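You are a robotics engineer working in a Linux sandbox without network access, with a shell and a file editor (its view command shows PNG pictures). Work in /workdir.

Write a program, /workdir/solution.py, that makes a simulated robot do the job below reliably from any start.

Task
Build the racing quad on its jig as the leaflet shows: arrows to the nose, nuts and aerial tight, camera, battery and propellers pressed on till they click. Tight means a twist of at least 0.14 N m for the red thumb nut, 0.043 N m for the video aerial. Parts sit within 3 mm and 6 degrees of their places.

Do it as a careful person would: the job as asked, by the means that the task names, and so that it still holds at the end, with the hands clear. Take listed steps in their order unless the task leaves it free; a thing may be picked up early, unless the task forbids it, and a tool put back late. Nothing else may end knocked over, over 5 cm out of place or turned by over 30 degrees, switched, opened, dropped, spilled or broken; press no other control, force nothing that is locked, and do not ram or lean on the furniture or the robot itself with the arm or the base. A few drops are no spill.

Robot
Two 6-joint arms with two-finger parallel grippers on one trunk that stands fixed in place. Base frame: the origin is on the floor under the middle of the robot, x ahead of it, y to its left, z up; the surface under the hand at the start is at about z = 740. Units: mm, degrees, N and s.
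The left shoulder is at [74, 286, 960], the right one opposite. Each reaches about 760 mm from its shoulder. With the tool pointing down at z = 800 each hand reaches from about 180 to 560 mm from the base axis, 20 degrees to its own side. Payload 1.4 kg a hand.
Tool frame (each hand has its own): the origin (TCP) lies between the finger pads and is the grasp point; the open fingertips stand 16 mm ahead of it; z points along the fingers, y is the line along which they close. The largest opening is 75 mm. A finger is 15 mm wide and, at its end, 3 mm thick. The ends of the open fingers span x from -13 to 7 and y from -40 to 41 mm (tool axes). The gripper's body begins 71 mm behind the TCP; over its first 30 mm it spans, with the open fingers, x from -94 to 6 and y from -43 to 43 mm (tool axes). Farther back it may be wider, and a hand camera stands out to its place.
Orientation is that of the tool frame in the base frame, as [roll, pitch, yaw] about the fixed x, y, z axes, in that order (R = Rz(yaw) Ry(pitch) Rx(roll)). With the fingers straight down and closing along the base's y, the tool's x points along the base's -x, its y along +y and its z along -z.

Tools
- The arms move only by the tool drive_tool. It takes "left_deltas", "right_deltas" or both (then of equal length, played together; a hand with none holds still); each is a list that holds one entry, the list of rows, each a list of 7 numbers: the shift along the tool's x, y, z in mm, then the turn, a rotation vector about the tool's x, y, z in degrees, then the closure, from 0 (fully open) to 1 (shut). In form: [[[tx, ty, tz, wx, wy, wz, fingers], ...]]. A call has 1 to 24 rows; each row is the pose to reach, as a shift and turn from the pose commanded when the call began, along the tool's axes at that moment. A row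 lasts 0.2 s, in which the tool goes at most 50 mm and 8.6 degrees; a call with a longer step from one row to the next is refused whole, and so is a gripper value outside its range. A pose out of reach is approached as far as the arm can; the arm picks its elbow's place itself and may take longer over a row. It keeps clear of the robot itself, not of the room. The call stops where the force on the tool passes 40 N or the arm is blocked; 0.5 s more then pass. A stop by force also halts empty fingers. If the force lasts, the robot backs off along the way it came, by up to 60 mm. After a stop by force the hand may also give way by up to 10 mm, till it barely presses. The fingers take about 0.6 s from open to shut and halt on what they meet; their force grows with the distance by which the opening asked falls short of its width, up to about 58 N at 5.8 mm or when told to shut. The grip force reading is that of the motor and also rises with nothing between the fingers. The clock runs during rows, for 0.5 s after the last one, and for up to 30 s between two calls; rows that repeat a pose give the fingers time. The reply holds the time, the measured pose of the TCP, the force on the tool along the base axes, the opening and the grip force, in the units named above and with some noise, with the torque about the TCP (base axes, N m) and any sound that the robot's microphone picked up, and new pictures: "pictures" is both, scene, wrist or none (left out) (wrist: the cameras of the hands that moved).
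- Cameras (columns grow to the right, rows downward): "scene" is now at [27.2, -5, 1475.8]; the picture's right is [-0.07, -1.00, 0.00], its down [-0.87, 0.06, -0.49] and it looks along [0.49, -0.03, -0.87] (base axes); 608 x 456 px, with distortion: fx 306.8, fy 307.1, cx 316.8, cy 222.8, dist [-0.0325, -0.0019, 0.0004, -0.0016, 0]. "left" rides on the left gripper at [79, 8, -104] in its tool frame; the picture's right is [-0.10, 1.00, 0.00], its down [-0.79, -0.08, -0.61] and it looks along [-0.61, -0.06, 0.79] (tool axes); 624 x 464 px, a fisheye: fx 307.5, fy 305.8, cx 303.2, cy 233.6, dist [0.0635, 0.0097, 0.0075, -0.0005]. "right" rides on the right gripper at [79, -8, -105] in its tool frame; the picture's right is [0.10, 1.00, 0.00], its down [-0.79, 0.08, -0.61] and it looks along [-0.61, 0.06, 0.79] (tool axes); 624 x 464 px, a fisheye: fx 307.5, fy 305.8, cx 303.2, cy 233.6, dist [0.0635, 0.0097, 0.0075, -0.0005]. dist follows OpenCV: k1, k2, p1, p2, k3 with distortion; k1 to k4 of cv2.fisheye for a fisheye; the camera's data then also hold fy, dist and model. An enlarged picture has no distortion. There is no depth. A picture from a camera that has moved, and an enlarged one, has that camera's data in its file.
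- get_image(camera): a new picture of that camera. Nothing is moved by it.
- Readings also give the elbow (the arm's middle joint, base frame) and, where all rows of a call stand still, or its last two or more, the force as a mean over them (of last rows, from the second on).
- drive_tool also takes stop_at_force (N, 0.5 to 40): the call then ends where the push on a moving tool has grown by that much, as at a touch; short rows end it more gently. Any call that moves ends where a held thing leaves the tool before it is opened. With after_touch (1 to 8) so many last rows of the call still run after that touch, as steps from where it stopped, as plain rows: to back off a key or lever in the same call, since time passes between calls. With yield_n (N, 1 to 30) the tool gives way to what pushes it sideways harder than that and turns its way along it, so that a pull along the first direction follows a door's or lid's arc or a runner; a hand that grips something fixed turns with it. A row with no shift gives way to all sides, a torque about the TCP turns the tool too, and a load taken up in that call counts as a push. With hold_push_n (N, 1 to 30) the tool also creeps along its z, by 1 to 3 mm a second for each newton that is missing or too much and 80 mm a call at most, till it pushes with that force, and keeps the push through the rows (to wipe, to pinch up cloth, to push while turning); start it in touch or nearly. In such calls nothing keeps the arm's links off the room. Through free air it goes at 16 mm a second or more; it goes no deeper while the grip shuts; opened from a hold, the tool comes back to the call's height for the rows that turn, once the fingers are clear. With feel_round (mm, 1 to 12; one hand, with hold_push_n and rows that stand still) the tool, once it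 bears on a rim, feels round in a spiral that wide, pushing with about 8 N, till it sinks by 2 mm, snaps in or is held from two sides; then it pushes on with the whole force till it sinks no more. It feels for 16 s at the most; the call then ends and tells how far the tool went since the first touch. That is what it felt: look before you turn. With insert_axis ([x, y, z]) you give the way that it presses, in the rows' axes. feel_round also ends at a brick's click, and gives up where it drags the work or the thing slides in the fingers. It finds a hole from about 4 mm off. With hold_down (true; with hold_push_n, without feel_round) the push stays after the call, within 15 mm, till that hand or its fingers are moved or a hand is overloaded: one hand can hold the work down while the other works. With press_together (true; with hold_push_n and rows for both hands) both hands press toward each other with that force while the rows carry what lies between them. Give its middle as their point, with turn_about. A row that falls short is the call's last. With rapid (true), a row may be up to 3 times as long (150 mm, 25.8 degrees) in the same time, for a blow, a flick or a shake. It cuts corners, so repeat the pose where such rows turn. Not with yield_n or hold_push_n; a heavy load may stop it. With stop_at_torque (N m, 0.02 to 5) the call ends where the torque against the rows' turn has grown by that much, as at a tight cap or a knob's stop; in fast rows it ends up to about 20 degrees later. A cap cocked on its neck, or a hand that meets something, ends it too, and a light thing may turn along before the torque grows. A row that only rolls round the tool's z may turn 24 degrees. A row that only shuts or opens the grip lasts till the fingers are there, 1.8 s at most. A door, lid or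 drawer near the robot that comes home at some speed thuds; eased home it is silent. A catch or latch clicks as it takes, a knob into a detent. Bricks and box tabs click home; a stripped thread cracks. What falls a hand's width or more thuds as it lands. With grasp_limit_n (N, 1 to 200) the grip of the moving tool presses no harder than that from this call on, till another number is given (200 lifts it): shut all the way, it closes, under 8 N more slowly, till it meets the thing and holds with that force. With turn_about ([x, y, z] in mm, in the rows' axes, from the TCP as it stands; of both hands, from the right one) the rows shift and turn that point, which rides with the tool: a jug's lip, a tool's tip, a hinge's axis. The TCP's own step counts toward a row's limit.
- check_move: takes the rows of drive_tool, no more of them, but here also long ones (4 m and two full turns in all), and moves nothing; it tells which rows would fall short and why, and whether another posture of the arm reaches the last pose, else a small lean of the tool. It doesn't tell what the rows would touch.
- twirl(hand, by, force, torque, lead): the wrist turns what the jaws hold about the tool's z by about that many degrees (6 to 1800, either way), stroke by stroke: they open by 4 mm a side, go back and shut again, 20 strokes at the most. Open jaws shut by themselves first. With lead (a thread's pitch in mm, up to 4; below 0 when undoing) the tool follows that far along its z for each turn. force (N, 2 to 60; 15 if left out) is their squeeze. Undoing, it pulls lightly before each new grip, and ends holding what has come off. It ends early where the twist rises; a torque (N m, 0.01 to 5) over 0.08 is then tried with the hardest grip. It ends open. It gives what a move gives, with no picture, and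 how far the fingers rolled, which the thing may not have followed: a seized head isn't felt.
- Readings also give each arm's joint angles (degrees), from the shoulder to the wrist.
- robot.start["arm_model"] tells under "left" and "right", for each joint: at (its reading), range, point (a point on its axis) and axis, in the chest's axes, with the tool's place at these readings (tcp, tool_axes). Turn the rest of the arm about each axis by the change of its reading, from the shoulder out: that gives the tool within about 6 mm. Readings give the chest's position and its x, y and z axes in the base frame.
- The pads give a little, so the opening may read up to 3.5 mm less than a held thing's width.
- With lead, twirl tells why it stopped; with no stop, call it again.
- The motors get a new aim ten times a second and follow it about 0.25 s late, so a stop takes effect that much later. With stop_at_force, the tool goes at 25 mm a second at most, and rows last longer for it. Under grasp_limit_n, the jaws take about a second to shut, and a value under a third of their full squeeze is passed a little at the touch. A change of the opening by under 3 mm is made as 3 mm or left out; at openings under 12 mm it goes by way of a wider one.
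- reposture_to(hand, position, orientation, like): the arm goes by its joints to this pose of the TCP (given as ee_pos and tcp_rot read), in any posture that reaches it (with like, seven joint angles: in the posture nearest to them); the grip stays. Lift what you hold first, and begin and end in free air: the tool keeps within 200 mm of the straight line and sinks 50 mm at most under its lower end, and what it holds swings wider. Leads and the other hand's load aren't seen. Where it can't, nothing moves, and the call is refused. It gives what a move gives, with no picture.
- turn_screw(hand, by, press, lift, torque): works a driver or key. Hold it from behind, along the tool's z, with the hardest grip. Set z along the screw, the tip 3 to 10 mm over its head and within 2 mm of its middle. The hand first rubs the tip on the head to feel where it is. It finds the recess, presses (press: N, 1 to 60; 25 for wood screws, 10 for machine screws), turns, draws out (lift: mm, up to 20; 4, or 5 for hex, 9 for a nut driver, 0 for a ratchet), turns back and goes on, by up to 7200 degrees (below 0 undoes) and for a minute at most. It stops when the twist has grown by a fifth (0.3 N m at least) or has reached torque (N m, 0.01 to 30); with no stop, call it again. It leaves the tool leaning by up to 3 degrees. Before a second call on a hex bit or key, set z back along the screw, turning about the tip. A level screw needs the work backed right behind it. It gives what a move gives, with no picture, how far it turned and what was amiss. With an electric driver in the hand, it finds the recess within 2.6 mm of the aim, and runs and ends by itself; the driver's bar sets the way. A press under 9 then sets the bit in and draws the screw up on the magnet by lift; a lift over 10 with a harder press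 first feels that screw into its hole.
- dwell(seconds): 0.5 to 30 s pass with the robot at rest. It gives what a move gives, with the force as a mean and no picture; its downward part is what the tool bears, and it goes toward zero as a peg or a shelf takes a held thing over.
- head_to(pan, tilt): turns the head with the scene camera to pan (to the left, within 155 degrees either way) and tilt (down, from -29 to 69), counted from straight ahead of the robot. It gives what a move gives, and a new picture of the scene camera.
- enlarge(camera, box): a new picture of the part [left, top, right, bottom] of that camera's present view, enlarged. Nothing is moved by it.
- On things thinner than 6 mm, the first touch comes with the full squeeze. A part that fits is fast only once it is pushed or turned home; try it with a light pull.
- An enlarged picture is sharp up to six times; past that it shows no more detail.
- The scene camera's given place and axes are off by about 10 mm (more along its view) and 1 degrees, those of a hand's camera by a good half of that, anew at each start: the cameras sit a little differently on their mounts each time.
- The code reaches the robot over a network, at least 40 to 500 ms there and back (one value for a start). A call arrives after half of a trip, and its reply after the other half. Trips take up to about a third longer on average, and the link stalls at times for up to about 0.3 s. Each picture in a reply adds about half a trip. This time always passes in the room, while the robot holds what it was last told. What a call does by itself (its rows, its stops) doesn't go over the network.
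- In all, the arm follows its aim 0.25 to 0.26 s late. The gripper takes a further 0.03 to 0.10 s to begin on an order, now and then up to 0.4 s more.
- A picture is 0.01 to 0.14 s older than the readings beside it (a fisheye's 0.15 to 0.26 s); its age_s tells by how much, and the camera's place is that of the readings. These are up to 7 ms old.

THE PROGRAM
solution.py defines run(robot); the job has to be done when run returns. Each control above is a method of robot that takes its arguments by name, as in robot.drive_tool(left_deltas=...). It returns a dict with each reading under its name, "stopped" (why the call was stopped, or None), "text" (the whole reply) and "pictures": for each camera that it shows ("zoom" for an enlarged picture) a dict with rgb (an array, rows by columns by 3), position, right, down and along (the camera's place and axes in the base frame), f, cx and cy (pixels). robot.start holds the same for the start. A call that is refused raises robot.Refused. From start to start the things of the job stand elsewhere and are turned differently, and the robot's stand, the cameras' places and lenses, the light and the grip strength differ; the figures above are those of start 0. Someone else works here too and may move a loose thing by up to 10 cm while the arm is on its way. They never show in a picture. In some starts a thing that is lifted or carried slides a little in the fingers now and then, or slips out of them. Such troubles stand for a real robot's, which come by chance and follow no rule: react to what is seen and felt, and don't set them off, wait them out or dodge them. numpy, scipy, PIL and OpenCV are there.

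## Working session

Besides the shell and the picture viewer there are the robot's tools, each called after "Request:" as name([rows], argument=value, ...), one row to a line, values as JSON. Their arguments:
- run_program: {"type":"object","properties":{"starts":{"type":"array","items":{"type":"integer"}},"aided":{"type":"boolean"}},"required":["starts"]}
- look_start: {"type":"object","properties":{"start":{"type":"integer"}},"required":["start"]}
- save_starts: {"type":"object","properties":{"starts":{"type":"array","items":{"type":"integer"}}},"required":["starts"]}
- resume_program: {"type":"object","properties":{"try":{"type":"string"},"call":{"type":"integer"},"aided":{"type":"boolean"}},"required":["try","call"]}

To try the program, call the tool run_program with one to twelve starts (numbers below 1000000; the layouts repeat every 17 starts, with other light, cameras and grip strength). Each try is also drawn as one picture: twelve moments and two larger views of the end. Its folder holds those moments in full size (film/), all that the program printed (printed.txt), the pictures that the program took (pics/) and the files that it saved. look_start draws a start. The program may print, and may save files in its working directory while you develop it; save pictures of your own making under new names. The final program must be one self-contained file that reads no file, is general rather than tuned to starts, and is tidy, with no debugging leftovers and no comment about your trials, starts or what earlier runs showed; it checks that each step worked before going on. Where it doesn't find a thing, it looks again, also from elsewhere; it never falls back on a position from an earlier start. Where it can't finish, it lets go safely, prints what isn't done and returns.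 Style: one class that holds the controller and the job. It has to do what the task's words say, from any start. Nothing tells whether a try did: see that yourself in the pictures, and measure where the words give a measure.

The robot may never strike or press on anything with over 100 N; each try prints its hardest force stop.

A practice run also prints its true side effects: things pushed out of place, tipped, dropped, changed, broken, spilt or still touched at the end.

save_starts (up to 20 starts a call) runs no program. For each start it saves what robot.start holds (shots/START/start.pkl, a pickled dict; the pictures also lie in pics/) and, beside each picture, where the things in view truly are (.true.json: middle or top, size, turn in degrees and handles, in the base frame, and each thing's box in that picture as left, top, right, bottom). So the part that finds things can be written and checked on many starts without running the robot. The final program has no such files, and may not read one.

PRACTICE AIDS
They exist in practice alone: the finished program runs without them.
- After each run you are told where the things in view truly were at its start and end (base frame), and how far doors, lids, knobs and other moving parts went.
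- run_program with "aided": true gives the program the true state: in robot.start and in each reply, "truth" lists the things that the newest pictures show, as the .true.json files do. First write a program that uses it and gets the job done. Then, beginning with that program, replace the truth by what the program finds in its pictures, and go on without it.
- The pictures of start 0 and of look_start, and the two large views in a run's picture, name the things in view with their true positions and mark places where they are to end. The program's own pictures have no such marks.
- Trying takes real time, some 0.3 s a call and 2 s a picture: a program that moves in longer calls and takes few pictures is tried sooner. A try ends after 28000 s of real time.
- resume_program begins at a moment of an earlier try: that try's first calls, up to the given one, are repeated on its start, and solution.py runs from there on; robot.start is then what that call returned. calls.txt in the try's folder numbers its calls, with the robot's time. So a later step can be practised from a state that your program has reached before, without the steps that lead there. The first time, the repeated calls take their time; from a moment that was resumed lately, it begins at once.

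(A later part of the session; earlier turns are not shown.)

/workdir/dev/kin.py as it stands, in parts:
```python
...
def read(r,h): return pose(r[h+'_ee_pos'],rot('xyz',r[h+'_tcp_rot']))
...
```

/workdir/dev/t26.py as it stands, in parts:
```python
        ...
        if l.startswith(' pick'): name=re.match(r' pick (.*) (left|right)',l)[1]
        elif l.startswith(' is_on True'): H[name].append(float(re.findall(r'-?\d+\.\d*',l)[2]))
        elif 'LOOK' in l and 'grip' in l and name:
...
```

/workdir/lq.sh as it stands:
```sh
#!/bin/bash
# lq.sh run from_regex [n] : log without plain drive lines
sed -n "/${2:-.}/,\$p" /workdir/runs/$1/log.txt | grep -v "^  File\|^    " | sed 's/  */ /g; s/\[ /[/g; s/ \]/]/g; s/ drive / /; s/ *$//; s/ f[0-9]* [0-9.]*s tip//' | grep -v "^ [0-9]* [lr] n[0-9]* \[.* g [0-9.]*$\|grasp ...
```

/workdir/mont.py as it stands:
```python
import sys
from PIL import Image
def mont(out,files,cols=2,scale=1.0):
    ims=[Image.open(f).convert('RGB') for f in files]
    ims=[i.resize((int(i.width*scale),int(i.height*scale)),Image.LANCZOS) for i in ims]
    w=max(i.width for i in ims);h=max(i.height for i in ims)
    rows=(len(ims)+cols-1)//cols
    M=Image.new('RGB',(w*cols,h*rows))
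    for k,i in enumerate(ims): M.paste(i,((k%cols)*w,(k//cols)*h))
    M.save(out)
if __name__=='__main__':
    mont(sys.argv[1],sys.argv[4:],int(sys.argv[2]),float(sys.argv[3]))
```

```bash
cd /workdir && cat > sm.sh <<'E'
#!/bin/bash
# sm.sh RUNPREFIX : one-line story per run
for r in /workdir/runs/$1*/; do python - $r <<'P'
import sys,re
out=[];sh=lambda n:''.join(w[:2] for w in n.split());on=False
for l in open(sys.argv[1]+'log.txt'):
    if l.startswith('MOVE'): call=l.split()[-1]
    elif l.startswith(' pick'):
        m=re.match(r' pick (.*) (left|right) cost (\S+) (\w+)',l);on=False;k=0
        out.append(f"{sh(m[1])}{m[2][0].upper()}{dict(final='',stop='>',drag='DRAG')[m[4]]}{'PINCH'*('ROUGH' in l)}"+'@'+call*0)
    elif l.startswith(' at'):
        k+=1
        if k>1: out[-1]+='p' if on else 'x'
    elif l.startswith(' ON'): on=True;k=0
    elif l.startswith('TROUBLE'): out.append(f'[@{call} '+l[8:].strip().replace('the ','')+']')
    elif l.startswith('FOUND') and len(l.split())>3: out.append('{'+re.sub(r' +',' ',l[6:].strip())+'}')
    elif l.startswith('SURVEY'): out.append('S'+l.split()[1]+l.split('gone ')[1].strip().replace('[]','').replace("'",''))
    elif 'Error' in l or l.startswith('END'): out.append('!!'+l.strip()[:150])
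    elif 'heard' in l and out: out[-1]+='('+l.split('heard:')[1].split()[0][:4]+')'
    if 'SLID' in l:
        v=[float(x) for x in re.findall(r'-?\d+\.\d*',l.split('grip')[-1])]
        if max(map(abs,v[:3]))>2 or max(map(abs,v[3:]))>4: out[-1]+='~'
print(sys.argv[1].split('/')[-2],' '.join(out).replace('@ ',' ').replace('@x','x').replace('@p','p').replace('@(','(').replace('@~','~'),'|',open(sys.argv[1]+'printed.txt').read().strip()[-150:])
P
done
E
```

```text
(no output)
```

Request:
run_program(starts=[20,21,22,23])

```text
start 20: the program ran to its end; ended at 1737 s after 813 calls; force stops 0; side effects: none; picture: runs/028_start20/film.png
truly, at the start (base frame, mm): bottom plate middle [313.0, -206.0, 782.0], turned -90.0 degrees; green motor arm middle [310.0, 36.0, 755.0], turned -135.0 degrees; green motor arm middle [401.0, 223.0, 755.0], turned 109.0 degrees; purple motor arm middle [352.0, 219.0, 755.0], turned 89.0 degrees; purple motor arm middle [472.0, 240.0, 755.0], turned 90.0 degrees; red speed controller board middle [391.0, -369.0, 746.0], turned -160.0 degrees; blue flight controller board middle [324.0, -30.0, 746.0], turned -113.0 degrees; yellow video transmitter board middle [481.0, -145.0, 746.0], turned 48.0 degrees; top plate middle [398.0, -205.0, 759.0], turned -90.0 degrees; spacer sleeve middle [565.0, -135.0, 767.0], turned -90.0 degrees; spacer sleeve middle [565.0, -190.0, 767.0], turned -90.0 degrees; green push-on propeller middle [454.0, 362.0, 745.0], turned -103.0 degrees; green push-on propeller middle [306.0, 352.0, 745.0], turned -70.0 degrees; purple push-on propeller middle [426.0, 372.0, 745.0], turned -89.0 degrees; purple push-on propeller middle [333.0, 429.0, 745.0], turned -102.0 degrees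; red thumb nut middle [269.0, -339.0, 747.0], turned 157.0 degrees
truly, at the end (base frame, mm): bottom plate middle [450.0, 33.0, 790.0], turned -90.0 degrees; green motor arm middle [497.0, -13.0, 780.0], turned -46.0 degrees; green motor arm middle [404.0, 83.0, 780.0], turned 132.0 degrees; purple motor arm middle [402.0, -11.0, 780.0], turned -137.0 degrees; purple motor arm middle [497.0, 82.0, 780.0], turned 44.0 degrees; red speed controller board middle [450.0, 35.0, 775.0], turned -90.0 degrees; blue flight controller board middle [450.0, 35.0, 787.0], turned -90.0 degrees; yellow video transmitter board middle [450.0, 35.0, 799.0], turned -90.0 degrees; top plate middle [451.0, 35.0, 812.0], turned -90.0 degrees; spacer sleeve middle [451.0, 87.0, 785.0], turned -62.0 degrees; spacer sleeve middle [450.0, -17.0, 785.0], turned -32.0 degrees; green push-on propeller middle [523.0, -40.0, 791.0], turned -44.0 degrees; green push-on propeller middle [378.0, 112.0, 791.0], turned -48.0 degrees; purple push-on propeller middle [375.0, -37.0, 791.0], turned 42.0 degrees; purple push-on propeller middle [525.0, 108.0, 791.0], turned -135.0 degrees; red thumb nut middle [450.0, 87.0, 815.0], turned 127.0 degrees
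The quad is built.

start 21: the program ran to its end; ended at 2147 s after 890 calls; force stops 0; side effects: none; picture: runs/028_start21/film.png
truly, at the start (base frame, mm): bottom plate middle [348.0, -171.0, 782.0], turned -90.0 degrees; green motor arm middle [368.0, 110.0, 755.0], turned -105.0 degrees; green motor arm middle [425.0, 275.0, 755.0], turned 97.0 degrees; purple motor arm middle [372.0, 274.0, 755.0], turned 89.0 degrees; purple motor arm middle [490.0, 247.0, 755.0], turned 81.0 degrees; red speed controller board middle [311.0, -20.0, 746.0], turned 43.0 degrees; blue flight controller board middle [502.0, -297.0, 746.0], turned -20.0 degrees; yellow video transmitter board middle [489.0, -61.0, 746.0], turned -85.0 degrees; top plate middle [433.0, -169.0, 759.0], turned -90.0 degrees; spacer sleeve middle [600.0, -99.0, 767.0], turned -90.0 degrees; spacer sleeve middle [600.0, -154.0, 767.0], turned -90.0 degrees; green push-on propeller middle [521.0, 408.0, 745.0], turned -106.0 degrees; green push-on propeller middle [346.0, 422.0, 745.0], turned -103.0 degrees; purple push-on propeller middle [464.0, 451.0, 745.0], turned -56.0 degrees; purple push-on propeller middle [321.0, 411.0, 745.0], turned -81.0 degrees; red thumb nut middle [569.0, -181.0, 747.0], turned 177.0 degrees
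truly, at the end (base frame, mm): bottom plate middle [485.0, 69.0, 790.0], turned -90.0 degrees; green motor arm middle [534.0, 26.0, 780.0], turned -41.0 degrees; green motor arm middle [439.0, 119.0, 780.0], turned 133.0 degrees; purple motor arm middle [533.0, 116.0, 780.0], turned 42.0 degrees; purple motor arm middle [439.0, 23.0, 780.0], turned -133.0 degrees; red speed controller board middle [485.0, 70.0, 775.0], turned -89.0 degrees; blue flight controller board middle [485.0, 70.0, 787.0], turned -89.0 degrees; yellow video transmitter board middle [485.0, 71.0, 799.0], turned -89.0 degrees; top plate middle [485.0, 71.0, 812.0], turned -90.0 degrees; spacer sleeve middle [485.0, 122.0, 785.0], turned -59.0 degrees; spacer sleeve middle [485.0, 18.0, 785.0], turned -32.0 degrees; green push-on propeller middle [413.0, 147.0, 791.0], turned 134.0 degrees; green push-on propeller middle [563.0, 1.0, 791.0], turned 139.0 degrees; purple push-on propeller middle [561.0, 142.0, 791.0], turned -136.0 degrees; purple push-on propeller middle [413.0, -5.0, 791.0], turned 43.0 degrees; red thumb nut middle [485.0, 18.0, 815.0], turned -134.0 degrees
The quad is built.

start 22: the program ran to its end; ended at 2006 s after 946 calls; force stops 0; side effects: none; picture: runs/028_start22/film.png
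truly, at the start (base frame, mm): bottom plate middle [338.0, -336.0, 777.0], turned 141.0 degrees; green motor arm middle [267.0, 221.0, 755.0], turned 66.0 degrees; green motor arm middle [411.0, 251.0, 755.0], turned 84.0 degrees; purple motor arm middle [316.0, 276.0, 755.0], turned 90.0 degrees; purple motor arm middle [450.0, 275.0, 755.0], turned 112.0 degrees; red speed controller board middle [337.0, -292.0, 746.0], turned 122.0 degrees; blue flight controller board middle [464.0, -236.0, 746.0], turned -65.0 degrees; yellow video transmitter board middle [289.0, 43.0, 746.0], turned -95.0 degrees; top plate middle [362.0, -169.0, 759.0], turned -90.0 degrees; spacer sleeve middle [529.0, -99.0, 767.0], turned -90.0 degrees; spacer sleeve middle [529.0, -154.0, 767.0], turned -90.0 degrees; green push-on propeller middle [459.0, 474.0, 745.0], turned 95.0 degrees; green push-on propeller middle [286.0, 446.0, 745.0], turned -85.0 degrees; purple push-on propeller middle [366.0, 429.0, 745.0], turned -80.0 degrees; purple push-on propeller middle [251.0, 419.0, 745.0], turned -78.0 degrees; red thumb nut middle [463.0, -326.0, 747.0], turned -19.0 degrees
truly, at the end (base frame, mm): bottom plate middle [415.0, 69.0, 790.0], turned -90.0 degrees; green motor arm middle [370.0, 118.0, 780.0], turned 132.0 degrees; green motor arm middle [463.0, 25.0, 780.0], turned -42.0 degrees; purple motor arm middle [462.0, 118.0, 780.0], turned 45.0 degrees; purple motor arm middle [366.0, 25.0, 780.0], turned -139.0 degrees; red speed controller board middle [414.0, 70.0, 775.0], turned -90.0 degrees; blue flight controller board middle [414.0, 70.0, 787.0], turned -90.0 degrees; yellow video transmitter board middle [415.0, 70.0, 799.0], turned -90.0 degrees; top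 plate middle [415.0, 70.0, 812.0], turned -91.0 degrees; spacer sleeve middle [415.0, 122.0, 785.0], turned -68.0 degrees; spacer sleeve middle [414.0, 18.0, 785.0], turned -88.0 degrees; green push-on propeller middle [344.0, 147.0, 791.0], turned -58.0 degrees; green push-on propeller middle [491.0, -1.0, 791.0], turned 138.0 degrees; purple push-on propeller middle [488.0, 145.0, 791.0], turned -135.0 degrees; purple push-on propeller middle [337.0, 0.0, 791.0], turned 39.0 degrees; red thumb nut middle [415.0, 122.0, 815.0], turned 67.0 degrees
The quad is built.

start 23: the program ran to its end; ended at 1675 s after 726 calls; force stops 0; side effects: none; picture: runs/028_start23/film.png
truly, at the start (base frame, mm): bottom plate middle [285.0, -185.0, 778.0], turned -44.0 degrees; green motor arm middle [277.0, 222.0, 755.0], turned 69.0 degrees; green motor arm middle [359.0, 345.0, 755.0], turned 99.0 degrees; purple motor arm middle [296.0, 367.0, 755.0], turned 107.0 degrees; purple motor arm middle [433.0, 349.0, 755.0], turned 121.0 degrees; red speed controller board middle [287.0, 74.0, 746.0], turned -21.0 degrees; blue flight controller board middle [323.0, 12.0, 746.0], turned -60.0 degrees; yellow video transmitter board middle [258.0, -265.0, 746.0], turned -126.0 degrees; top plate middle [362.0, -99.0, 759.0], turned -90.0 degrees; spacer sleeve middle [529.0, -29.0, 767.0], turned -90.0 degrees; spacer sleeve middle [529.0, -84.0, 767.0], turned -90.0 degrees; green push-on propeller middle [435.0, 514.0, 745.0], turned -90.0 degrees; green push-on propeller middle [317.0, 486.0, 745.0], turned -92.0 degrees; purple push-on propeller middle [383.0, 499.0, 745.0], turned -80.0 degrees; purple push-on propeller middle [260.0, 493.0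, 745.0], turned -89.0 degrees; red thumb nut middle [391.0, 35.0, 747.0], turned 96.0 degrees
truly, at the end (base frame, mm): bottom plate middle [414.0, 140.0, 790.0], turned -90.0 degrees; green motor arm middle [463.0, 96.0, 780.0], turned -41.0 degrees; green motor arm middle [368.0, 190.0, 780.0], turned 132.0 degrees; purple motor arm middle [461.0, 189.0, 780.0], turned 46.0 degrees; purple motor arm middle [367.0, 95.0, 780.0], turned -136.0 degrees; red speed controller board middle [414.0, 141.0, 775.0], turned -90.0 degrees; blue flight controller board middle [414.0, 141.0, 787.0], turned -90.0 degrees; yellow video transmitter board middle [414.0, 141.0, 799.0], turned -90.0 degrees; top plate middle [413.0, 141.0, 812.0], turned -90.0 degrees; spacer sleeve middle [413.0, 193.0, 785.0], turned -143.0 degrees; spacer sleeve middle [414.0, 89.0, 785.0], turned -42.0 degrees; green push-on propeller middle [343.0, 218.0, 791.0], turned 135.0 degrees; green push-on propeller middle [491.0, 71.0, 791.0], turned 138.0 degrees; purple push-on propeller middle [488.0, 216.0, 791.0], turned -134.0 degrees; purple push-on propeller middle [339.0, 68.0, 791.0], turned 42.0 degrees; red thumb nut middle [414.0, 193.0, 815.0], turned -27.0 degrees
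The quad is built.
```

```bash
cd /workdir; ./sm.sh 028; ls runs/028_start20 | grep -v "pkl\|jpg"; ls runs/028_start20/film; du -sh runs; df -h . | tail -1
```

```text
028_start20 {grar[349 59 744]t4 ca[525 320 750]t90 n 23} boplR puarL grarL puarL grarLx reboR blboL yeboR> yeboL caL> caL> caR {ca[266 -16 740] n 23} [@227 camera is not where it was] S246 caR(snap) slR slR toplR nuR nuR aeRx puprL(snap) baL(snap) grprL(snap) puprLx(snap) grprLx(snap) | The quad is built.
028_start21 boplL puarL grarLp puarL {puar[354 136 740] n 23} [@81 purple arm is not where it was] S97 puarL grarL reboL blboR> blboL yeboR caL> caR(snap) slR slR toplR nuL~ nuRx aeR> aeL puprL(snap) grprL(snap) puprL(snap) grprL [@704 green propeller did not click] S738 grprL [@738 green propeller did not click] S764 grprR [@764 fingers did not get round green propeller] S783 grprR [@783 fingers did not get round green propeller] S802 grprR~(snap) baL> baLpp [@836 battery did not click] S872 baL(snap) | The quad is built.
028_start22 {bopl[ 341 -330 749]t14 ca[501 395 750]t90 n 23} boplR puarL grarL puarL grarL [@100 green arm is not where it was] S116 {grar[260 246 740] n 23} grarL reboR blboR yeboL caL> [@198 fingers did not get round camera] S215 caL> caR> caL> caR~(snap) slRxx slR toplRxx nuR nuRxxxx aeR puprL(snap) grprL(snap) baL(snap) puprL(snap) grprL(snap) | The quad is built.
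028_start23 {bopl[ 280 -169 755]t8 n 23} boplR puarL grarL puarL grarL reboR blboL yeboL caLxxxxxxx(snap) slR slL toplLx nuL nuR~ aeLx grprLx(snap) puprL(snap) baL(snap) puprL(snap) grprL(snap) | The quad is built.
calls.txt
film
film.png
log.txt
pics
printed.txt
solution.py
00_0s.png
01_59s.png
02_101s.png
03_175s.png
04_293s.png
05_409s.png
06_610s.png
07_800s.png
08_983s.png
09_1213s.png
10_1417s.png
11_1737s.png
2.5G	runs
/dev/vda        252G  4.7G   77G   6% /
```

View /workdir/runs/028_start21/film.png

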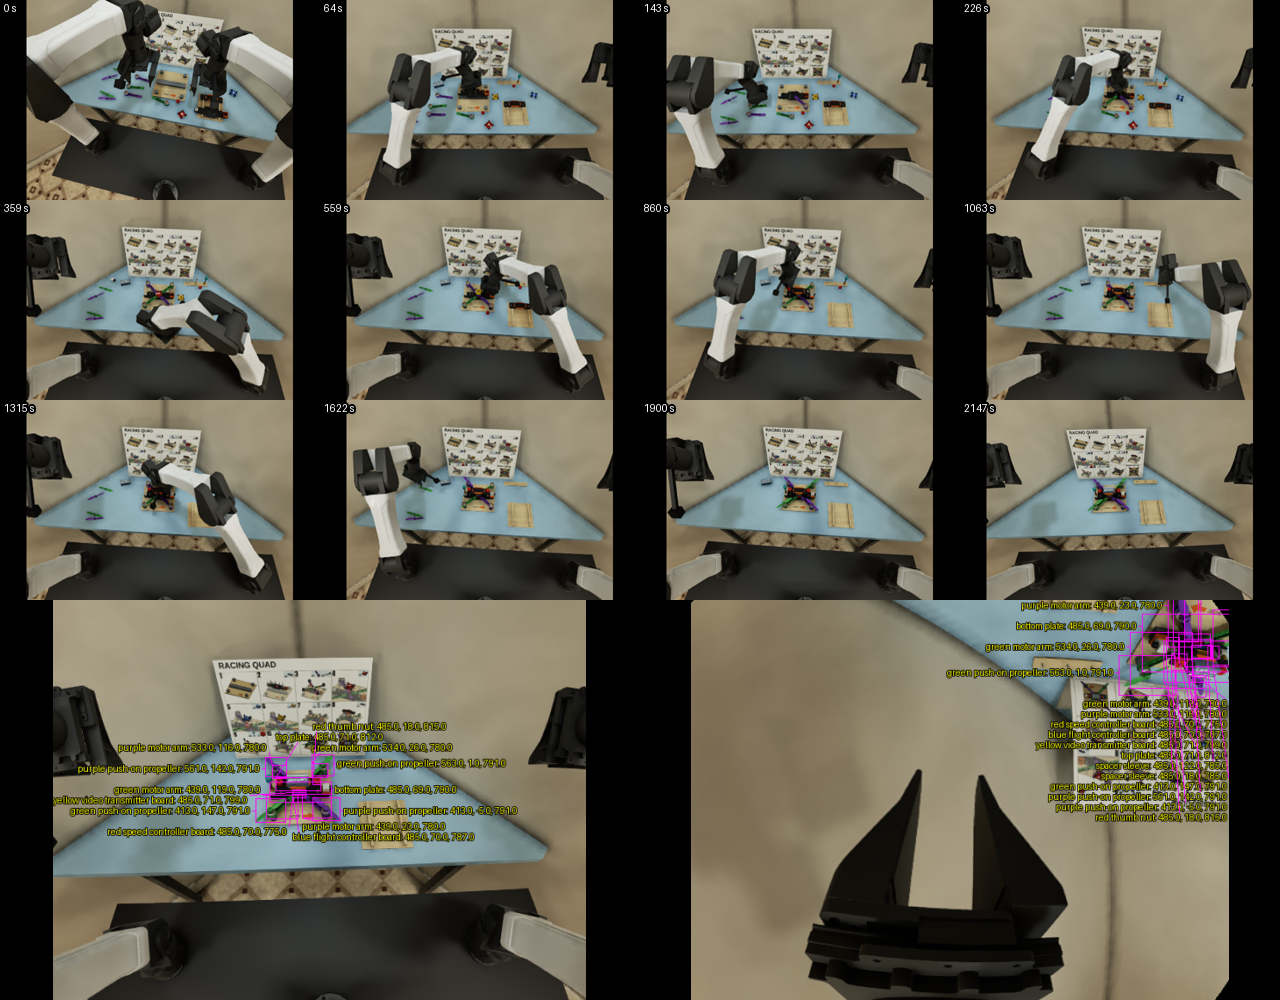

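```bash
cd /workdir && cat lg.sh; W=150 ./lg.sh 028_start21 "call 704" 34; W=150 ./lg.sh 028_start21 "call 764" 14 | tail -12;  W=150 ./lg.sh 028_start21 "call 802" 18 | tail -16
```

```text
#!/bin/bash
# lg.sh run from_regex [n]
f=/workdir/runs/$1/log.txt
sed -n "/${2:-.}/,\$p" $f | grep -v "^  File\|^    " | sed 's/  */ /g; s/\[ /[/g; s/ \]/]/g; s/ drive / /; s/\(tip \[[^]]*\]\).*\(grip.*\)/\1 \2/' | cut -c1-${W:-170} | head -${3:-60}
MOVE 23 done 18 call 704
 pick green propeller left cost 10.6 final w 14 at [-5. -3. 19.] pitch 32 32 open 30.0 30.0 stroke 0.0 from [348. 417. 740.] to [563. -9. 785.]
 705 l n24 [410. 264.8 829.9] F [2. -1. -0.] o 29.9 g 0.0 
 706 l n20 [347.3 415.1 808.1] F [0. -0. 0.] o 29.9 g 0.1 
 707 l n10 [348. 417.4 786.3] F [0. -1. 1.] o 29.9 g 0.1 
 miss [2.2 0.4 -11.3] [-0.6 -0.6 0.] r310
 708 LOOK f364 0.2s tip [-0.1 0.1 0.1 -0. -0. -0.1] grpr65
 709 l n15 [346. 416.2 756.9] F [-0. 0. 1.] o 29.9 g 0.0 
 miss [-0.2 0.8 -0.5] [-0.5 -0.3 0.1] r310
 710 LOOK f869 0.5s tip [0. -0. 0.2 0. 0. -0.] grpr52
 711 l n1 grasp_lim=45.0 [344.9 415.6 757.9] F [1. -0. 1.] o 12.2 g 43.3 
 712 l n5 [344.5 415.7 803.6] F [-0. -0. -1.] o 12.2 g 43.5 
 713 l n24 [524.9 203.3 876.] F [-2. -1. -1.] o 12.2 g 42.9 
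 714 l n16 [558.8 3.9 856.5] F [-4. 3. -0.] o 12.2 g 43.0 
 715 l n10 [556.3 0.9 828.8] F [-0. 0. 0.] o 12.2 g 43.4 
 miss [-0.8 -1. 8.9] [-0.4 -0.5 0.3] r584
 716 LOOK f807 0.9s tip [0.8 -0.2 -0.4 0.4 0. -0.2] grip [0. -0.3 -1.2 -0.3 -1.8 -0.3] SLID
 717 l n11 [556.2 -0.4 818.1] F [2. -2. 1.] o 12.2 g 43.1 
 miss [0.2 -0.3 -0.6] [-0.4 -0.5 0.3] r584
 718 LOOK f814 0.7s tip [-0.4 -0.3 -0.2 0.2 0.1 0.2] grip [-0. -0. -0. -0.1 0.1 -0.2] 
 719 l n15 [558.1 -0.9 804.2] F [0. -1. 2.] o 12.2 g 43.1 
 720 LOOK f790 0.5s tip [0.4 -0.1 0.4 -0. -0.1 0.1] grip [-0.1 0. 0.1 0.1 0.2 -0.2] 
 at [2. 0.5 2.3 -0.2 -0.4 -0.2]
 ON
 721 l n7 [557.7 -3. 804.] F [0. -0. 3.] o 12.2 g 43.6 
 722 LOOK f790 0.4s tip [0.1 1.4 -0.1 -0.1 0.1 -0.] grip [0. -0. 0. 0. -0.2 0.] 
 at [2.2 -0.1 1.8 0.2 -1. -0.1]
 723 l n24 stop_at_f=20 [555.5 -0.4 805.3] F [1. 0. -0.] o 12.2 g 43.4 stopped in row 11 (left hand): the force on the tool changed by as much as was 
 724 l n24 stop_at_f=27 [554.5 -1.1 805.8] F [0. -0. 1.] o 12.2 g 42.5 stopped in row 17 (left hand): the force on the tool changed by as much as was 
 725 l n24 stop_at_f=34 [555.4 -1.3 805.] F [2. -1. 1.] o 12.2 g 43.1 stopped in row 18 (left hand): the force on the tool changed by as much as was a
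 726 l n1 [556.2 -1.9 805.] F [-0. -1. 1.] o 30.2 g 0.1 
TROUBLE the green propeller did not click
 727 l n5 [556. -2.1 839.5] F [3. -2. 1.] o 30.2 g 0.1 
 728 l n18 [300.3 342.5 1120.3] F [2. -1. 0.] o 30.2 g 0.1 
 765 r n18 [558.7 -10.6 860.] F [-2. -1. 0.] o 29.5 g 0.1 
 766 r n10 [561. -9.3 838.6] F [2. 2. 0.] o 29.5 g 0.0 
 miss [2. -1.7 -0.8] [-0.1 -0.2 0.] r577
 767 LOOK f300 0.3s tip [0.5 0.1 -0.4 -0.1 0.1 0.2] ji100 ra99 topl82 grpr67 pupr54 nu65 ca71
 768 r n15 [558.5 -9.3 801.9] F [-1. 1. 0.] o 29.5 g 0.1 
 miss [0. -0.8 1.2] [-0.2 -0.3 -0.] r577
 769 LOOK f765 0.5s tip [-0.2 -0.1 -0.2 0. 0.1 -0.2] ji84 topl68 bopl18 grar63 nu48 ca68 sl43
 770 r n17 [557.5 -9.3 799.1] F [-1. -1. 0.] o 29.5 g 0.1 
 miss [-1.1 -0.2 -1.6] [-0.2 -0.3 0.] r577
 771 LOOK f772 0.5s tip [-0. 0.3 0. 0. 0.1 0.] ji85 topl65 bopl15 grar61 nu45 ca71 sl53
TROUBLE the fingers did not get round the green propeller
 772 r n6 [556.7 -9.1 835.3] F [-1. -0. -1.] o 29.5 g 0.0 
 803 r n18 [558.3 -9.7 863.5] F [1. 1. 1.] o 29.5 g 0.1 
 804 r n10 [556.9 -8. 841.5] F [1. 1. 1.] o 29.5 g 0.1 
 miss [-0.3 1.3 -0.6] [-0. -0.2 -0.1] r577
 805 LOOK f326 0.3s tip [-0.5 0.8 0.4 -0.1 0. 0.] ji100 ra100 topl86 grar61 grpr72 pupr73 nu72 ca71
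 806 r n15 [559.2 -12.2 801.5] F [-4. -3. 0.] o 29.5 g 0.1 
 miss [0.4 -1.4 0.] [-0.6 -0.1 -0.] r576
 807 LOOK f765 0.4s tip [0.7 -0.9 -0.1 -0. 0.1 0.1] ra75 topl66 grar59 grpr57 nu26 ca79
 808 r n17 [558.1 -8.9 803.] F [3. 2. -1.] o 29.5 g 0.1 
 miss [0.7 0.9 1.3] [-0.2 -0.4 -0.2] r577
 809 LOOK f790 0.4s tip [-0.2 0.1 -0.3 0. 0. 0.] ra94 topl65 bopl35 grar55 grpr78 nu24 ca58
 810 r n1 grasp_lim=45.0 [558.5 -9.7 802.5] F [0. 0. 1.] o 12.2 g 43.8 
 811 r n7 [559.4 -7.1 802.2] F [1. 1. 4.] o 12.2 g 43.5 
 812 LOOK f658 0.6s tip [0.7 -1.4 0.1 0.2 -0. 0.1] grip [2. -0.2 1.2 0.7 9.3 0.5] SLID
 at [0.8 0.8 -1.6 3.9 -7.9 -1.3]
 813 r n24 stop_at_f=20 [563.7 -4. 801.5] F [0. 1. 0.] o 11.9 g 42.7 stopped in row 13 (right hand): the force on the tool changed by as much as was a
 814 r n24 stop_at_f=27 [566.6 -0.1 799.4] F [1. 0. -0.] o 11.9 g 42.2 stopped in row 16 (right hand): the force on the tool changed by as much as was
```

```bash
cd /workdir && W=140 ./lg.sh 028_start21 "^  814 " 6;  W=140 ./lq.sh 028_start21 "call 738" 16; W=140 ./lq.sh 028_start21 "call 836" 24; cd runs/028_start21 && python ../../dev/mont.py /workdir/v/a.png 2 0.6 ov722.jpg ov769.jpg ov809.jpg ov812.jpg
```

```text
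 814 r n24 stop_at_f=27 [566.6 -0.1 799.4] F [1. 0. -0.] o 11.9 g 42.2 stopped in row 16 (right hand): the force on the tool changed by as m
 815 r n1 [566.6 1.8 797.2] F [0. -0. 1.] o 29.9 g 0.1 
 816 r n4 [568.6 2.4 827.1] F [1. 0. 0.] o 29.9 g 0.1 
 817 LOOK f458 0.5s tip [-1. 1.6 -0.2 -0. -0.1 -0.1] ra95 topl58 bopl50 nu29 ca39
 seated True [0. 0. 0. 0. 0. 0.]
MOVE 28 done 19 call 817
MOVE 24 done 18 call 738
 pick green propeller left cost 16.2 final w 14 at [5. 3. 19.] pitch 32 32 open 30.0 30.0 stroke 0.0 from [564. -9. 787.] to [564. -9. 785.]
 741 LOOK [0.3 -1. 0.2 0. -0.1 -0.4] ji100 ra98 topl89 bopl45 grar73 grpr69 nu77 ca75
 743 LOOK [0.1 -1. -0.1 0.1 -0.1 0.2] ra76 topl90 grpr80 nu41
 745 LOOK [0.2 0. 0.4 -0. -0.1 0.1] ra96 topl86 grpr73 nu39
 746 l n1 grasp_lim=45.0 [558.3 -1.4 804.1] F [-4. 2. -1.] o 12.2 g 43.5
 748 LOOK [-0.6 -0. -0.3 -0. 0.1 0.1] ra90 topl76 grpr43 nu45 grip [-0.3 -0.1 -0.2 0.1 0.2 0.1]
 at [-3.2 0.6 1.1 0.5 0.6 0.1]
 749 l n24 stop_at_f=20 [558.3 -1.2 804.7] F [1. -1. 0.] o 12.2 g 43.8 stopped in row 12 (left hand): the force on the tool changed by as mu
 750 l n24 stop_at_f=27 [557.9 -2.2 804.1] F [2. 0. 2.] o 12.2 g 42.7 stopped in row 16 (left hand): the force on the tool changed by as muc
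 751 l n24 stop_at_f=34 [558.9 -2. 806.5] F [0. -0. 1.] o 12.2 g 43.8 stopped in row 17 (left hand): the force on the tool changed by as muc
TROUBLE the green propeller did not click
SURVEY 764 gone []
FOUND n 23
MOVE 25 done 18 call 764
 pick green propeller right cost 16.7 final w 14 at [-6. -3. 17.] pitch 46 46 open 30.0 30.0 stroke 0.0 from [564. -9. 786.] to [564. -9. 78
MOVE 29 done 19 call 836
 pick battery left cost 1.0 final w 31 at [5. -0. 29.] pitch 22 22 open 47.0 47.0 stroke 0.0 from [321. 7. 740.] to [489. 66. 809.]
 839 LOOK [-0.3 0.6 0.3 0.1 0.1 -0.] ji99 tr74 puar70 pupr77 ba76
 841 LOOK [-0.6 -0.2 -0. 0.1 -0. 0.1] ba49
 842 l n1 grasp_lim=45.0 [324.4 15.2 768.6] F [-2. 0. 2.] o 30.6 g 41.3
 846 LOOK [0. -0. 0.1 0.1 -0.1 0.2] ji90 tr71 ra98 topl87 bopl72 grar50 grar57 puar61 grpr12 grpr55 pupr68 pupr88 ba70 nu10 puar82 grip [-1.
 848 LOOK [0.1 0.3 0.2 0.1 -0. 0.] ji91 tr71 ra97 topl77 bopl82 grar56 grar60 puar61 grpr14 grpr58 pupr71 ba69 nu8 puar75 grip [-0.1 -0. 0.2
 850 LOOK [-0.2 -0. 0.2 0.1 -0. 0.] ji93 tr76 ra99 topl86 bopl81 grar56 grar54 puar62 grpr17 grpr38 pupr64 pupr89 ba68 nu12 puar85 grip [-0.
 at [-1.8 -0.1 4.9 -0.3 -0. 0.5]
 ON
 852 LOOK [0.6 0.6 0.2 -0. -0. -0.1] ji92 tr75 ra98 topl90 grar56 grar56 puar62 grpr15 grpr33 pupr64 pupr89 ba66 ae0 nu6 puar83 grip [0. -0.
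 at [-2. -0.1 4.7 -0.6 0.6 0.8]
 854 LOOK [0.3 0.8 0.3 0. -0. -0.1] ji92 tr71 ra97 topl88 bopl79 grar56 grar56 puar61 grpr16 grpr38 pupr63 pupr83 ba68 ae0 nu9 puar83 grip [
 at [-2.3 -0.1 4.6 -0.5 0.7 0.8]
 856 LOOK [0.3 0.8 0.3 0. -0. -0.1] ji92 tr73 ra99 topl87 bopl84 grar58 grar56 puar60 grpr17 grpr61 pupr65 pupr88 ba65 ae0 nu0 puar82 grip [
 at [-2.3 -0.2 4.5 -0.5 0.8 0.9]
 857 l n24 stop_at_f=20 [485.5 73.6 839.3] F [1. -0. 0.] o 30.6 g 41.1 stopped in row 10 (left hand): the force on the tool changed by as mu
 858 l n24 stop_at_f=27 [486.4 73.9 837.4] F [-1. 1. 0.] o 30.6 g 40.2 stopped in row 14 (left hand): the force on the tool changed by as mu
 859 l n24 stop_at_f=34 [486.2 74.6 837.9] F [0. 1. 1.] o 30.6 g 41.0 stopped in row 19 (left hand): the force on the tool changed by as muc
TROUBLE the battery did not click
SURVEY 872 gone []
FOUND n 23
MOVE 30 done 19 call 872
 pick battery left cost 2.2 final w 31 at [6. -0. 28.] pitch 32 32 open 47.0 47.0 stroke 0.0 from [489. 66. 814.] to [489. 66. 809.]
python3.13: can't open file '/workdir/runs/028_start21/../../dev/mont.py': [Errno 2] No such file or directory
```

```bash
cd /workdir && ls mont.py; cd runs/028_start21 && python /workdir/mont.py /workdir/v/a.png 3 0.6 ov722.jpg ov809.jpg ov812.jpg ov817.jpg ov856.jpg ov$(ls look*.pkl | sed 's/look//; s/.pkl//' | sort -n | tail -1).jpg
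```

```text
mont.py
```

View /workdir/v/a.png

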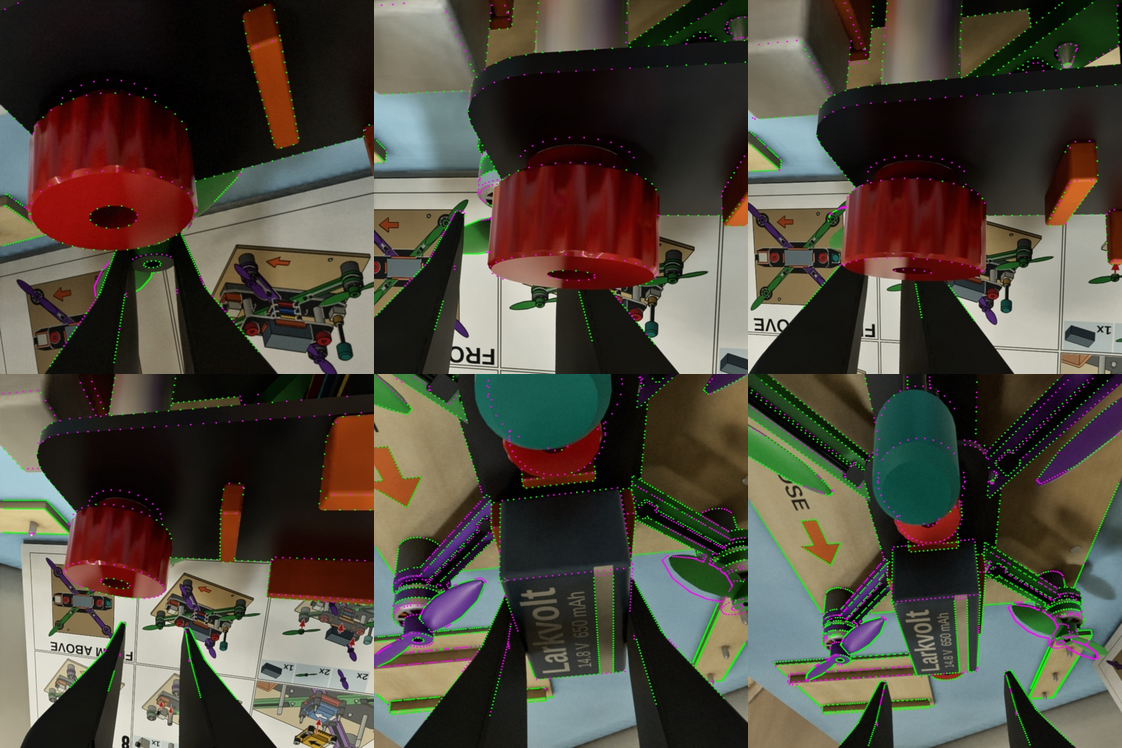

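```bash
cd /workdir && cat > at.sh <<'E'
#!/bin/bash
# at.sh RUNPREFIX [min] : moves with several attempts
for r in /workdir/runs/$1*/; do python - $r ${2:-3} <<'P'
import sys,re
cur=None;M=[]
for l in open(sys.argv[1]+'log.txt'):
    if l.startswith(' pick'): m=re.match(r' pick (.*) (left|right).*?(pitch \S+ \S+)?( open.*)?$',l);cur=[m[1][:8]+' '+m[2][0]+' '+(m[3] or '')[6:]];M.append(cur)
    elif 'LOOK' in l: n=l.split()[0]
    elif l.startswith(' at'):
        v=[float(x) for x in re.findall(r'-?\d+\.\d*',l)];cur.append(('@'+n+' ')*(len(cur)==1)+'%.1f,%.1f,%.1f'%tuple(v[:3])+'t%.0f'%abs(complex(*v[3:5]))*(abs(complex(*v[3:5]))>2))
    elif l.startswith(' ON'): cur[-1]+='!'
for c in M:
    if len(c)>int(sys.argv[2]): print(sys.argv[1].split('/')[-2][9:],' | '.join(c))
P
done
E
chmod +x at.sh; ./at.sh 028; for r in runs/028*; do grep " seated" $r/log.txt | sed 's/ seated //; s/[][]//g' | awk '{printf "%s ", $4} END {print ""}'; done
```

```text
20 green ar l 22 22 | @117 1.8,1.6,41.5 | -2.0,0.1,30.6! | -0.9,0.3,1.2
20 aerial r 40 40 | @623 4.4,-1.9,9.6 | -0.3,-0.6,3.9! | 0.3,-1.0,2.8
20 purple p l 0 1 | @775 1.8,-0.9,9.3 | 0.1,1.2,2.0! | 0.2,1.3,1.7
20 green pr l 32 32 | @801 2.4,0.2,9.4 | 0.5,2.5,2.5! | 1.5,1.0,1.8
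21 green ar l 12 12 | @74 0.1,-0.4,29.9! | -0.0,-0.3,1.6 | -0.3,-0.5,0.5
21 nut r 40 40 | @460 0.9,1.4,10.4 | -1.6,-0.2,5.4! | -0.7,-0.6,5.3
21 battery l 22 22 | @850 -1.8,-0.1,4.9! | -2.0,-0.1,4.7 | -2.3,-0.1,4.6 | -2.3,-0.2,4.5
22 sleeve r 12 12 | @313 2.5,0.9,54.5 | 1.9,1.1,54.6 | -0.8,1.2,45.6! | -0.8,0.4,0.5
22 top plat r 22 22 | @357 0.6,0.2,11.5 | 1.5,1.6,12.4 | -0.7,0.4,1.6! | 0.5,-0.2,0.0
22 nut r 46 46 | @519 2.1,0.6,9.6 | 2.8,0.7,9.5t2 | 2.4,1.0,9.5 | 2.0,1.1,8.7 | 1.3,1.1,5.2! | 1.6,0.8,5.2
23 camera l 0 0 | @190 2.2,-0.2,11.9 | 0.6,0.6,12.4 | 2.5,-0.0,12.0 | 1.5,-0.3,11.8 | 2.6,0.0,12.1 | 2.1,2.2,12.6 | -0.2,1.3,12.5 | 2.2,-1.1,4.5t3! | 1.4,-0.9,1.4
23 top plat l 12 12 | @260 1.2,-0.3,11.9 | -0.6,-0.2,2.6! | -0.2,-0.2,-0.0
23 aerial l 46 46 | @568 -1.2,-1.7,7.5 | 1.6,0.5,1.3! | 1.6,0.5,1.4
23 green pr l 12 12 | @629 -0.7,-0.5,7.9 | 1.6,0.5,1.0! | 1.8,0.1,0.9
0.4 -1. 0.4 0.3 0.1 0.4 0.1 -0.6 0.9 -0.2 0.8 0.2 -0.5 0.7 1.1 1.1 0.7 0.9 1.3 1.1 
0.2 -0.7 0.8 -0. 0.7 -0.2 0.4 0.1 0.6 -0.4 0.5 -0.1 -0.2 0.3 0.5 0.2 1.1 2. 0. -0.2 
0.4 1.4 1.3 0.9 0.8 -0.1 0.5 0.2 0.8 0.3 0.9 0.2 -0.8 0.1 0.1 0.8 0.9 0.4 0. 0. 
0.2 1.2 0.6 -0.3 0.6 0.1 0. -0.2 0.5 -0.7 0.5 -0.1 -0.7 0.2 0.5 -0.5 0.3 1.8 2.1 0. 
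```

```bash
cd /workdir && python - <<'E'
import re,glob,collections
for r in sorted(glob.glob('runs/028*')):
    C=[l.split() for l in open(r+'/calls.txt') if l.split()[0].isdigit()]
    if r.endswith('20'): print(C[:2],C[100:102])
    t=[float(c[1]) for c in C];k=collections.Counter();T=collections.Counter()
    for c,a,b in zip(C,t,t[1:]+t[-1:]): k[c[3][:7]]+=1
    print(r,dict(k))
    cur=None;out=collections.Counter();last=0
    for l in open(r+'/log.txt'):
        if l.startswith('MOVE'):
            n=int(l.split()[-1]);out[cur]+=t[n-1]-last;last=t[n-1]
        if l.startswith(' pick'): cur=re.match(r' pick (.*) (left|right)',l)[1].split()[-1]
    print({a:round(b) for a,b in out.items()},'rows',sum(map(int,re.findall(r'drive . n(\d+)',open(r+'/log.txt').read()))))
E
W=120 ./lg.sh 028_start20 " pick nut" 400 | grep -v "LOOK\|miss" | sed -n '14,32p'; grep "turn" runs/028_start20/log.txt | awk '{printf "%s:%s/%s%s ", $3,$5,$7,($NF=="STOP"?"S":"")} END {print ""}' | cut -c1-1800
```

```text
[['1', '2.3', 's', 'drive_tool'], ['2', '4.5', 's', 'drive_tool']] [['101', '194.6', 's', 'drive_tool'], ['102', '194.7', 's', 'enlarge']]
runs/028_start20 {'drive_t': 625, 'head_to': 2, 'enlarge': 186}
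{None: 32, 'plate': 78, 'arm': 163, 'board': 160, 'camera': 149, 'sleeve': 78, 'nut': 624, 'aerial': 189, 'propeller': 144, 'battery': 49} rows 5630
runs/028_start21 {'drive_t': 633, 'head_to': 7, 'enlarge': 250}
{None: 38, 'plate': 82, 'arm': 191, 'board': 190, 'camera': 102, 'sleeve': 87, 'nut': 668, 'aerial': 211, 'propeller': 401, 'battery': 128} rows 6247
runs/028_start22 {'drive_t': 734, 'head_to': 3, 'enlarge': 209}
{None: 32, 'plate': 90, 'arm': 169, 'board': 136, 'camera': 214, 'sleeve': 98, 'nut': 798, 'aerial': 197, 'propeller': 152, 'battery': 56} rows 6354
runs/028_start23 {'drive_t': 566, 'head_to': 1, 'enlarge': 159}
{None: 34, 'plate': 77, 'arm': 164, 'board': 128, 'camera': 69, 'sleeve': 87, 'nut': 679, 'aerial': 178, 'propeller': 148, 'battery': 45} rows 5102
 350 r n15 [451.4 -17.6 834.6] F [0. 1. 4.] o 18.8 g 39.5 
 at [-0.3 0.5 4.8 -0.1 0.5 0.5]
 ON
 352 r n7 [450.6 -16.1 834.4] F [1. 0. 3.] o 18.8 g 39.9 
 at [-0.1 0.3 4.7 -0.3 0.5 0.1]
 354 r n17 stop_at_t=0.1 [447.9 -17.5 835.4] F [2. 1. 1.] o 18.8 g 40.4 
 turn 0 -119 lag 1.1 Tz 0.02 o 18.8 [-0.4 -0.1 -0.] 
 355 r n1 [448. -16.7 835.9] F [-1. -0. -0.] o 29.8 g 0.1 
 356 r n11 rapid=True [451.8 -16.7 863.9] F [-4. -3. -0.] o 29.8 g 0.1 
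 357 r n10 [450.4 -15.8 837.] F [2. 3. 1.] o 29.8 g 0.0 
 358 r n1 grasp_lim=45.0 [450.4 -16.4 835.1] F [1. 1. 0.] o 18.2 g 40.9 
 359 r n17 stop_at_t=0.1 [448.1 -17.3 834.9] F [-1. -1. 1.] o 18.2 g 40.3 
 turn 0 -119 lag 1.1 Tz 0.02 o 18.2 [-0. 0.4 -0.7] 
 360 r n1 [448.4 -16.6 835.5] F [0. 0. -0.] o 29.3 g 0.1 
 361 r n11 rapid=True [451.8 -18.8 862.2] F [-2. -2. -0.] o 29.3 g 0.0 
 362 r n10 [451.3 -18.1 834.5] F [0. -0. 1.] o 29.3 g 0.0 
 363 r n1 grasp_lim=45.0 [449.8 -17.4 832.] F [-4. -3. -0.] o 18.1 g 40.1 
 364 r n17 stop_at_t=0.1 [445.1 -16.3 832.2] F [-1. -1. -0.] o 17.9 g 39.1 
 turn 0 -119 lag 1.1 Tz 0.03 o 17.9 [-0.6 -0.5 -3.5] 
-119:1.1/0.02 -119:1.1/0.02 -119:1.1/0.03 -119:1.0/0.02 -119:0.9/0.01 -119:1.1/0.01 -119:1.3/0.05 -119:0.9/0.04 -119:1.0/0.03 -119:0.9/0.04 -119:1.0/0.07 -119:1.0/0.03 -119:0.9/0.08 -119:0.9/0.05 -119:1.1/0.0 -119:0.9/0.06 -119:0.9/0.03 -119:1.5/0.04 -8:0.0/-0.02S -14:1.4/0.06 -20:0.0/-0.01S -27:1.8/0.14 -34:2.5/0.16 -42:2.5/0.28 -50:2.1/0.2 -59:1.7/0.12 -68:0.8/-0.03 -71:0.0/-0.11S -76:2.7/0.19 -84:3.2/0.31 -89:0.6/0.02 -90:0.3/0.05 -90:0.2/0.03 -90:0.5/0.08 -90:0.3/0.0 -90:0.4/0.01 -90:0.5/0.04 -90:0.5/0.03 -90:0.3/0.05 -90:0.4/0.01 -90:0.2/0.04 -89:0.7/0.03 -90:0.3/0.0 -90:0.2/0.04 -89:0.6/-0.01 -90:0.5/0.04 -90:0.4/-0.02 -89:0.6/0.02 -90:0.4/0.02 -89:0.6/0.03 -90:0.3/0.03 -89:0.5/0.06 -90:0.3/0.04 -71:0.0/-0.05S -78:1.0/0.11 -85:0.0/0.01S -7:1.2/0.09 -14:1.8/0.15 -22:2.1/0.18 -30:2.3/0.23 -37:2.7/0.33 -89:0.5/-0.02 -90:-0.0/0.03 -89:0.6/0.02 -90:0.3/0.02 -90:0.5/0.0 -90:0.2/0.02 -90:0.0/-0.01 -90:0.0/0.04 -89:0.6/0.0 -8:0.4/0.0 -90:0.4/0.0 -90:0.1/0.0 -75:0.0/-0.09S -83:0.3/0.07 -89:0.0/0.02S -6:1.5/0.26 
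```

```bash
cd /workdir && for r in runs/01[3-9]* runs/02[0-5]*; do [ -f $r/log.txt ] && echo -n "$(basename $r):$(grep -c ' pick' $r/log.txt)/$(grep -c 'TROUBLE.*slipped' $r/log.txt) "; done; echo; grep -h -B3 "TROUBLE.*slipped" runs/0[12]*/log.txt | grep -v "LOOK\|miss" | sed 's/  */ /g' | cut -c1-210 | head -30
```

```text
013_start0:4/0 013_start12:9/0 013_start4:5/0 013_start7:4/0 014_start0:0/0 014_start12:0/0 014_start4:0/0 014_start7:0/0 015_start0:1/1 015_start12:14/0 015_start4:7/0 015_start7:13/1 016_start7:0/0 017_start7:0/0 018_start7:0/0 019_start0:19/2 019_start12:8/0 019_start4:15/0 019_start7:14/0 020_start0:0/0 021_start0:0/0 022_start0:0/0 023_start0:3/0 024_start0:1/0 025_start0:3/0 
 42 drive r n18 [490.4 0.1 810.2] F [ 3. 1. -1.] o 10.6 g 0.0 stopped in row 18 (right hand): the held thing left the tool; the commanded pose is now the measured one stopped in row 18 (right hand): the held th
TROUBLE the bottom plate slipped out of the fingers
--
 311 drive r n3 [412.8 -39.3 895.6] F [ 2. 2. -1.] o 10.4 g 41.8 
 312 drive r n20 [263.7 -95.1 810.2] F [-0. 1. 0.] o 10.4 g 41.4 
 313 drive r n17 [264.2 -98. 804.1] F [-2. -1. 1.] o 0.0 g 7.8 stopped in row 5 (right hand): the held thing left the tool; the commanded pose is now the measured one stopped in row 5 (right hand): the held thi
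TROUBLE in recover the sleeve slipped out of the fingers
--
 49 drive l n1 grasp_lim=45.0 [458.6 199.6 762.6] F [ 0. 0. -0.] o 12.8 g 41.9 
 50 drive l n6 [456.8 199.8 802.3] F [-1. 1. -2.] o 0.0 g 15.8 stopped in row 6 (left hand): the held thing left the tool; the commanded pose is now the measured one stopped in row 6 (left hand): the held thing
TROUBLE the green arm slipped out of the fingers
--
 86 drive l n1 grasp_lim=45.0 [506. 208.5 764.6] F [ 0. -0. 1.] o 23.9 g 21.5 
 87 drive l n5 [505. 208.9 800.9] F [-2. 0. 0.] o 0.0 g 40.2 stopped in row 5 (left hand): the held thing left the tool; the commanded pose is now the measured one stopped in row 5 (left hand): the held thing l
TROUBLE the purple arm slipped out of the fingers
```

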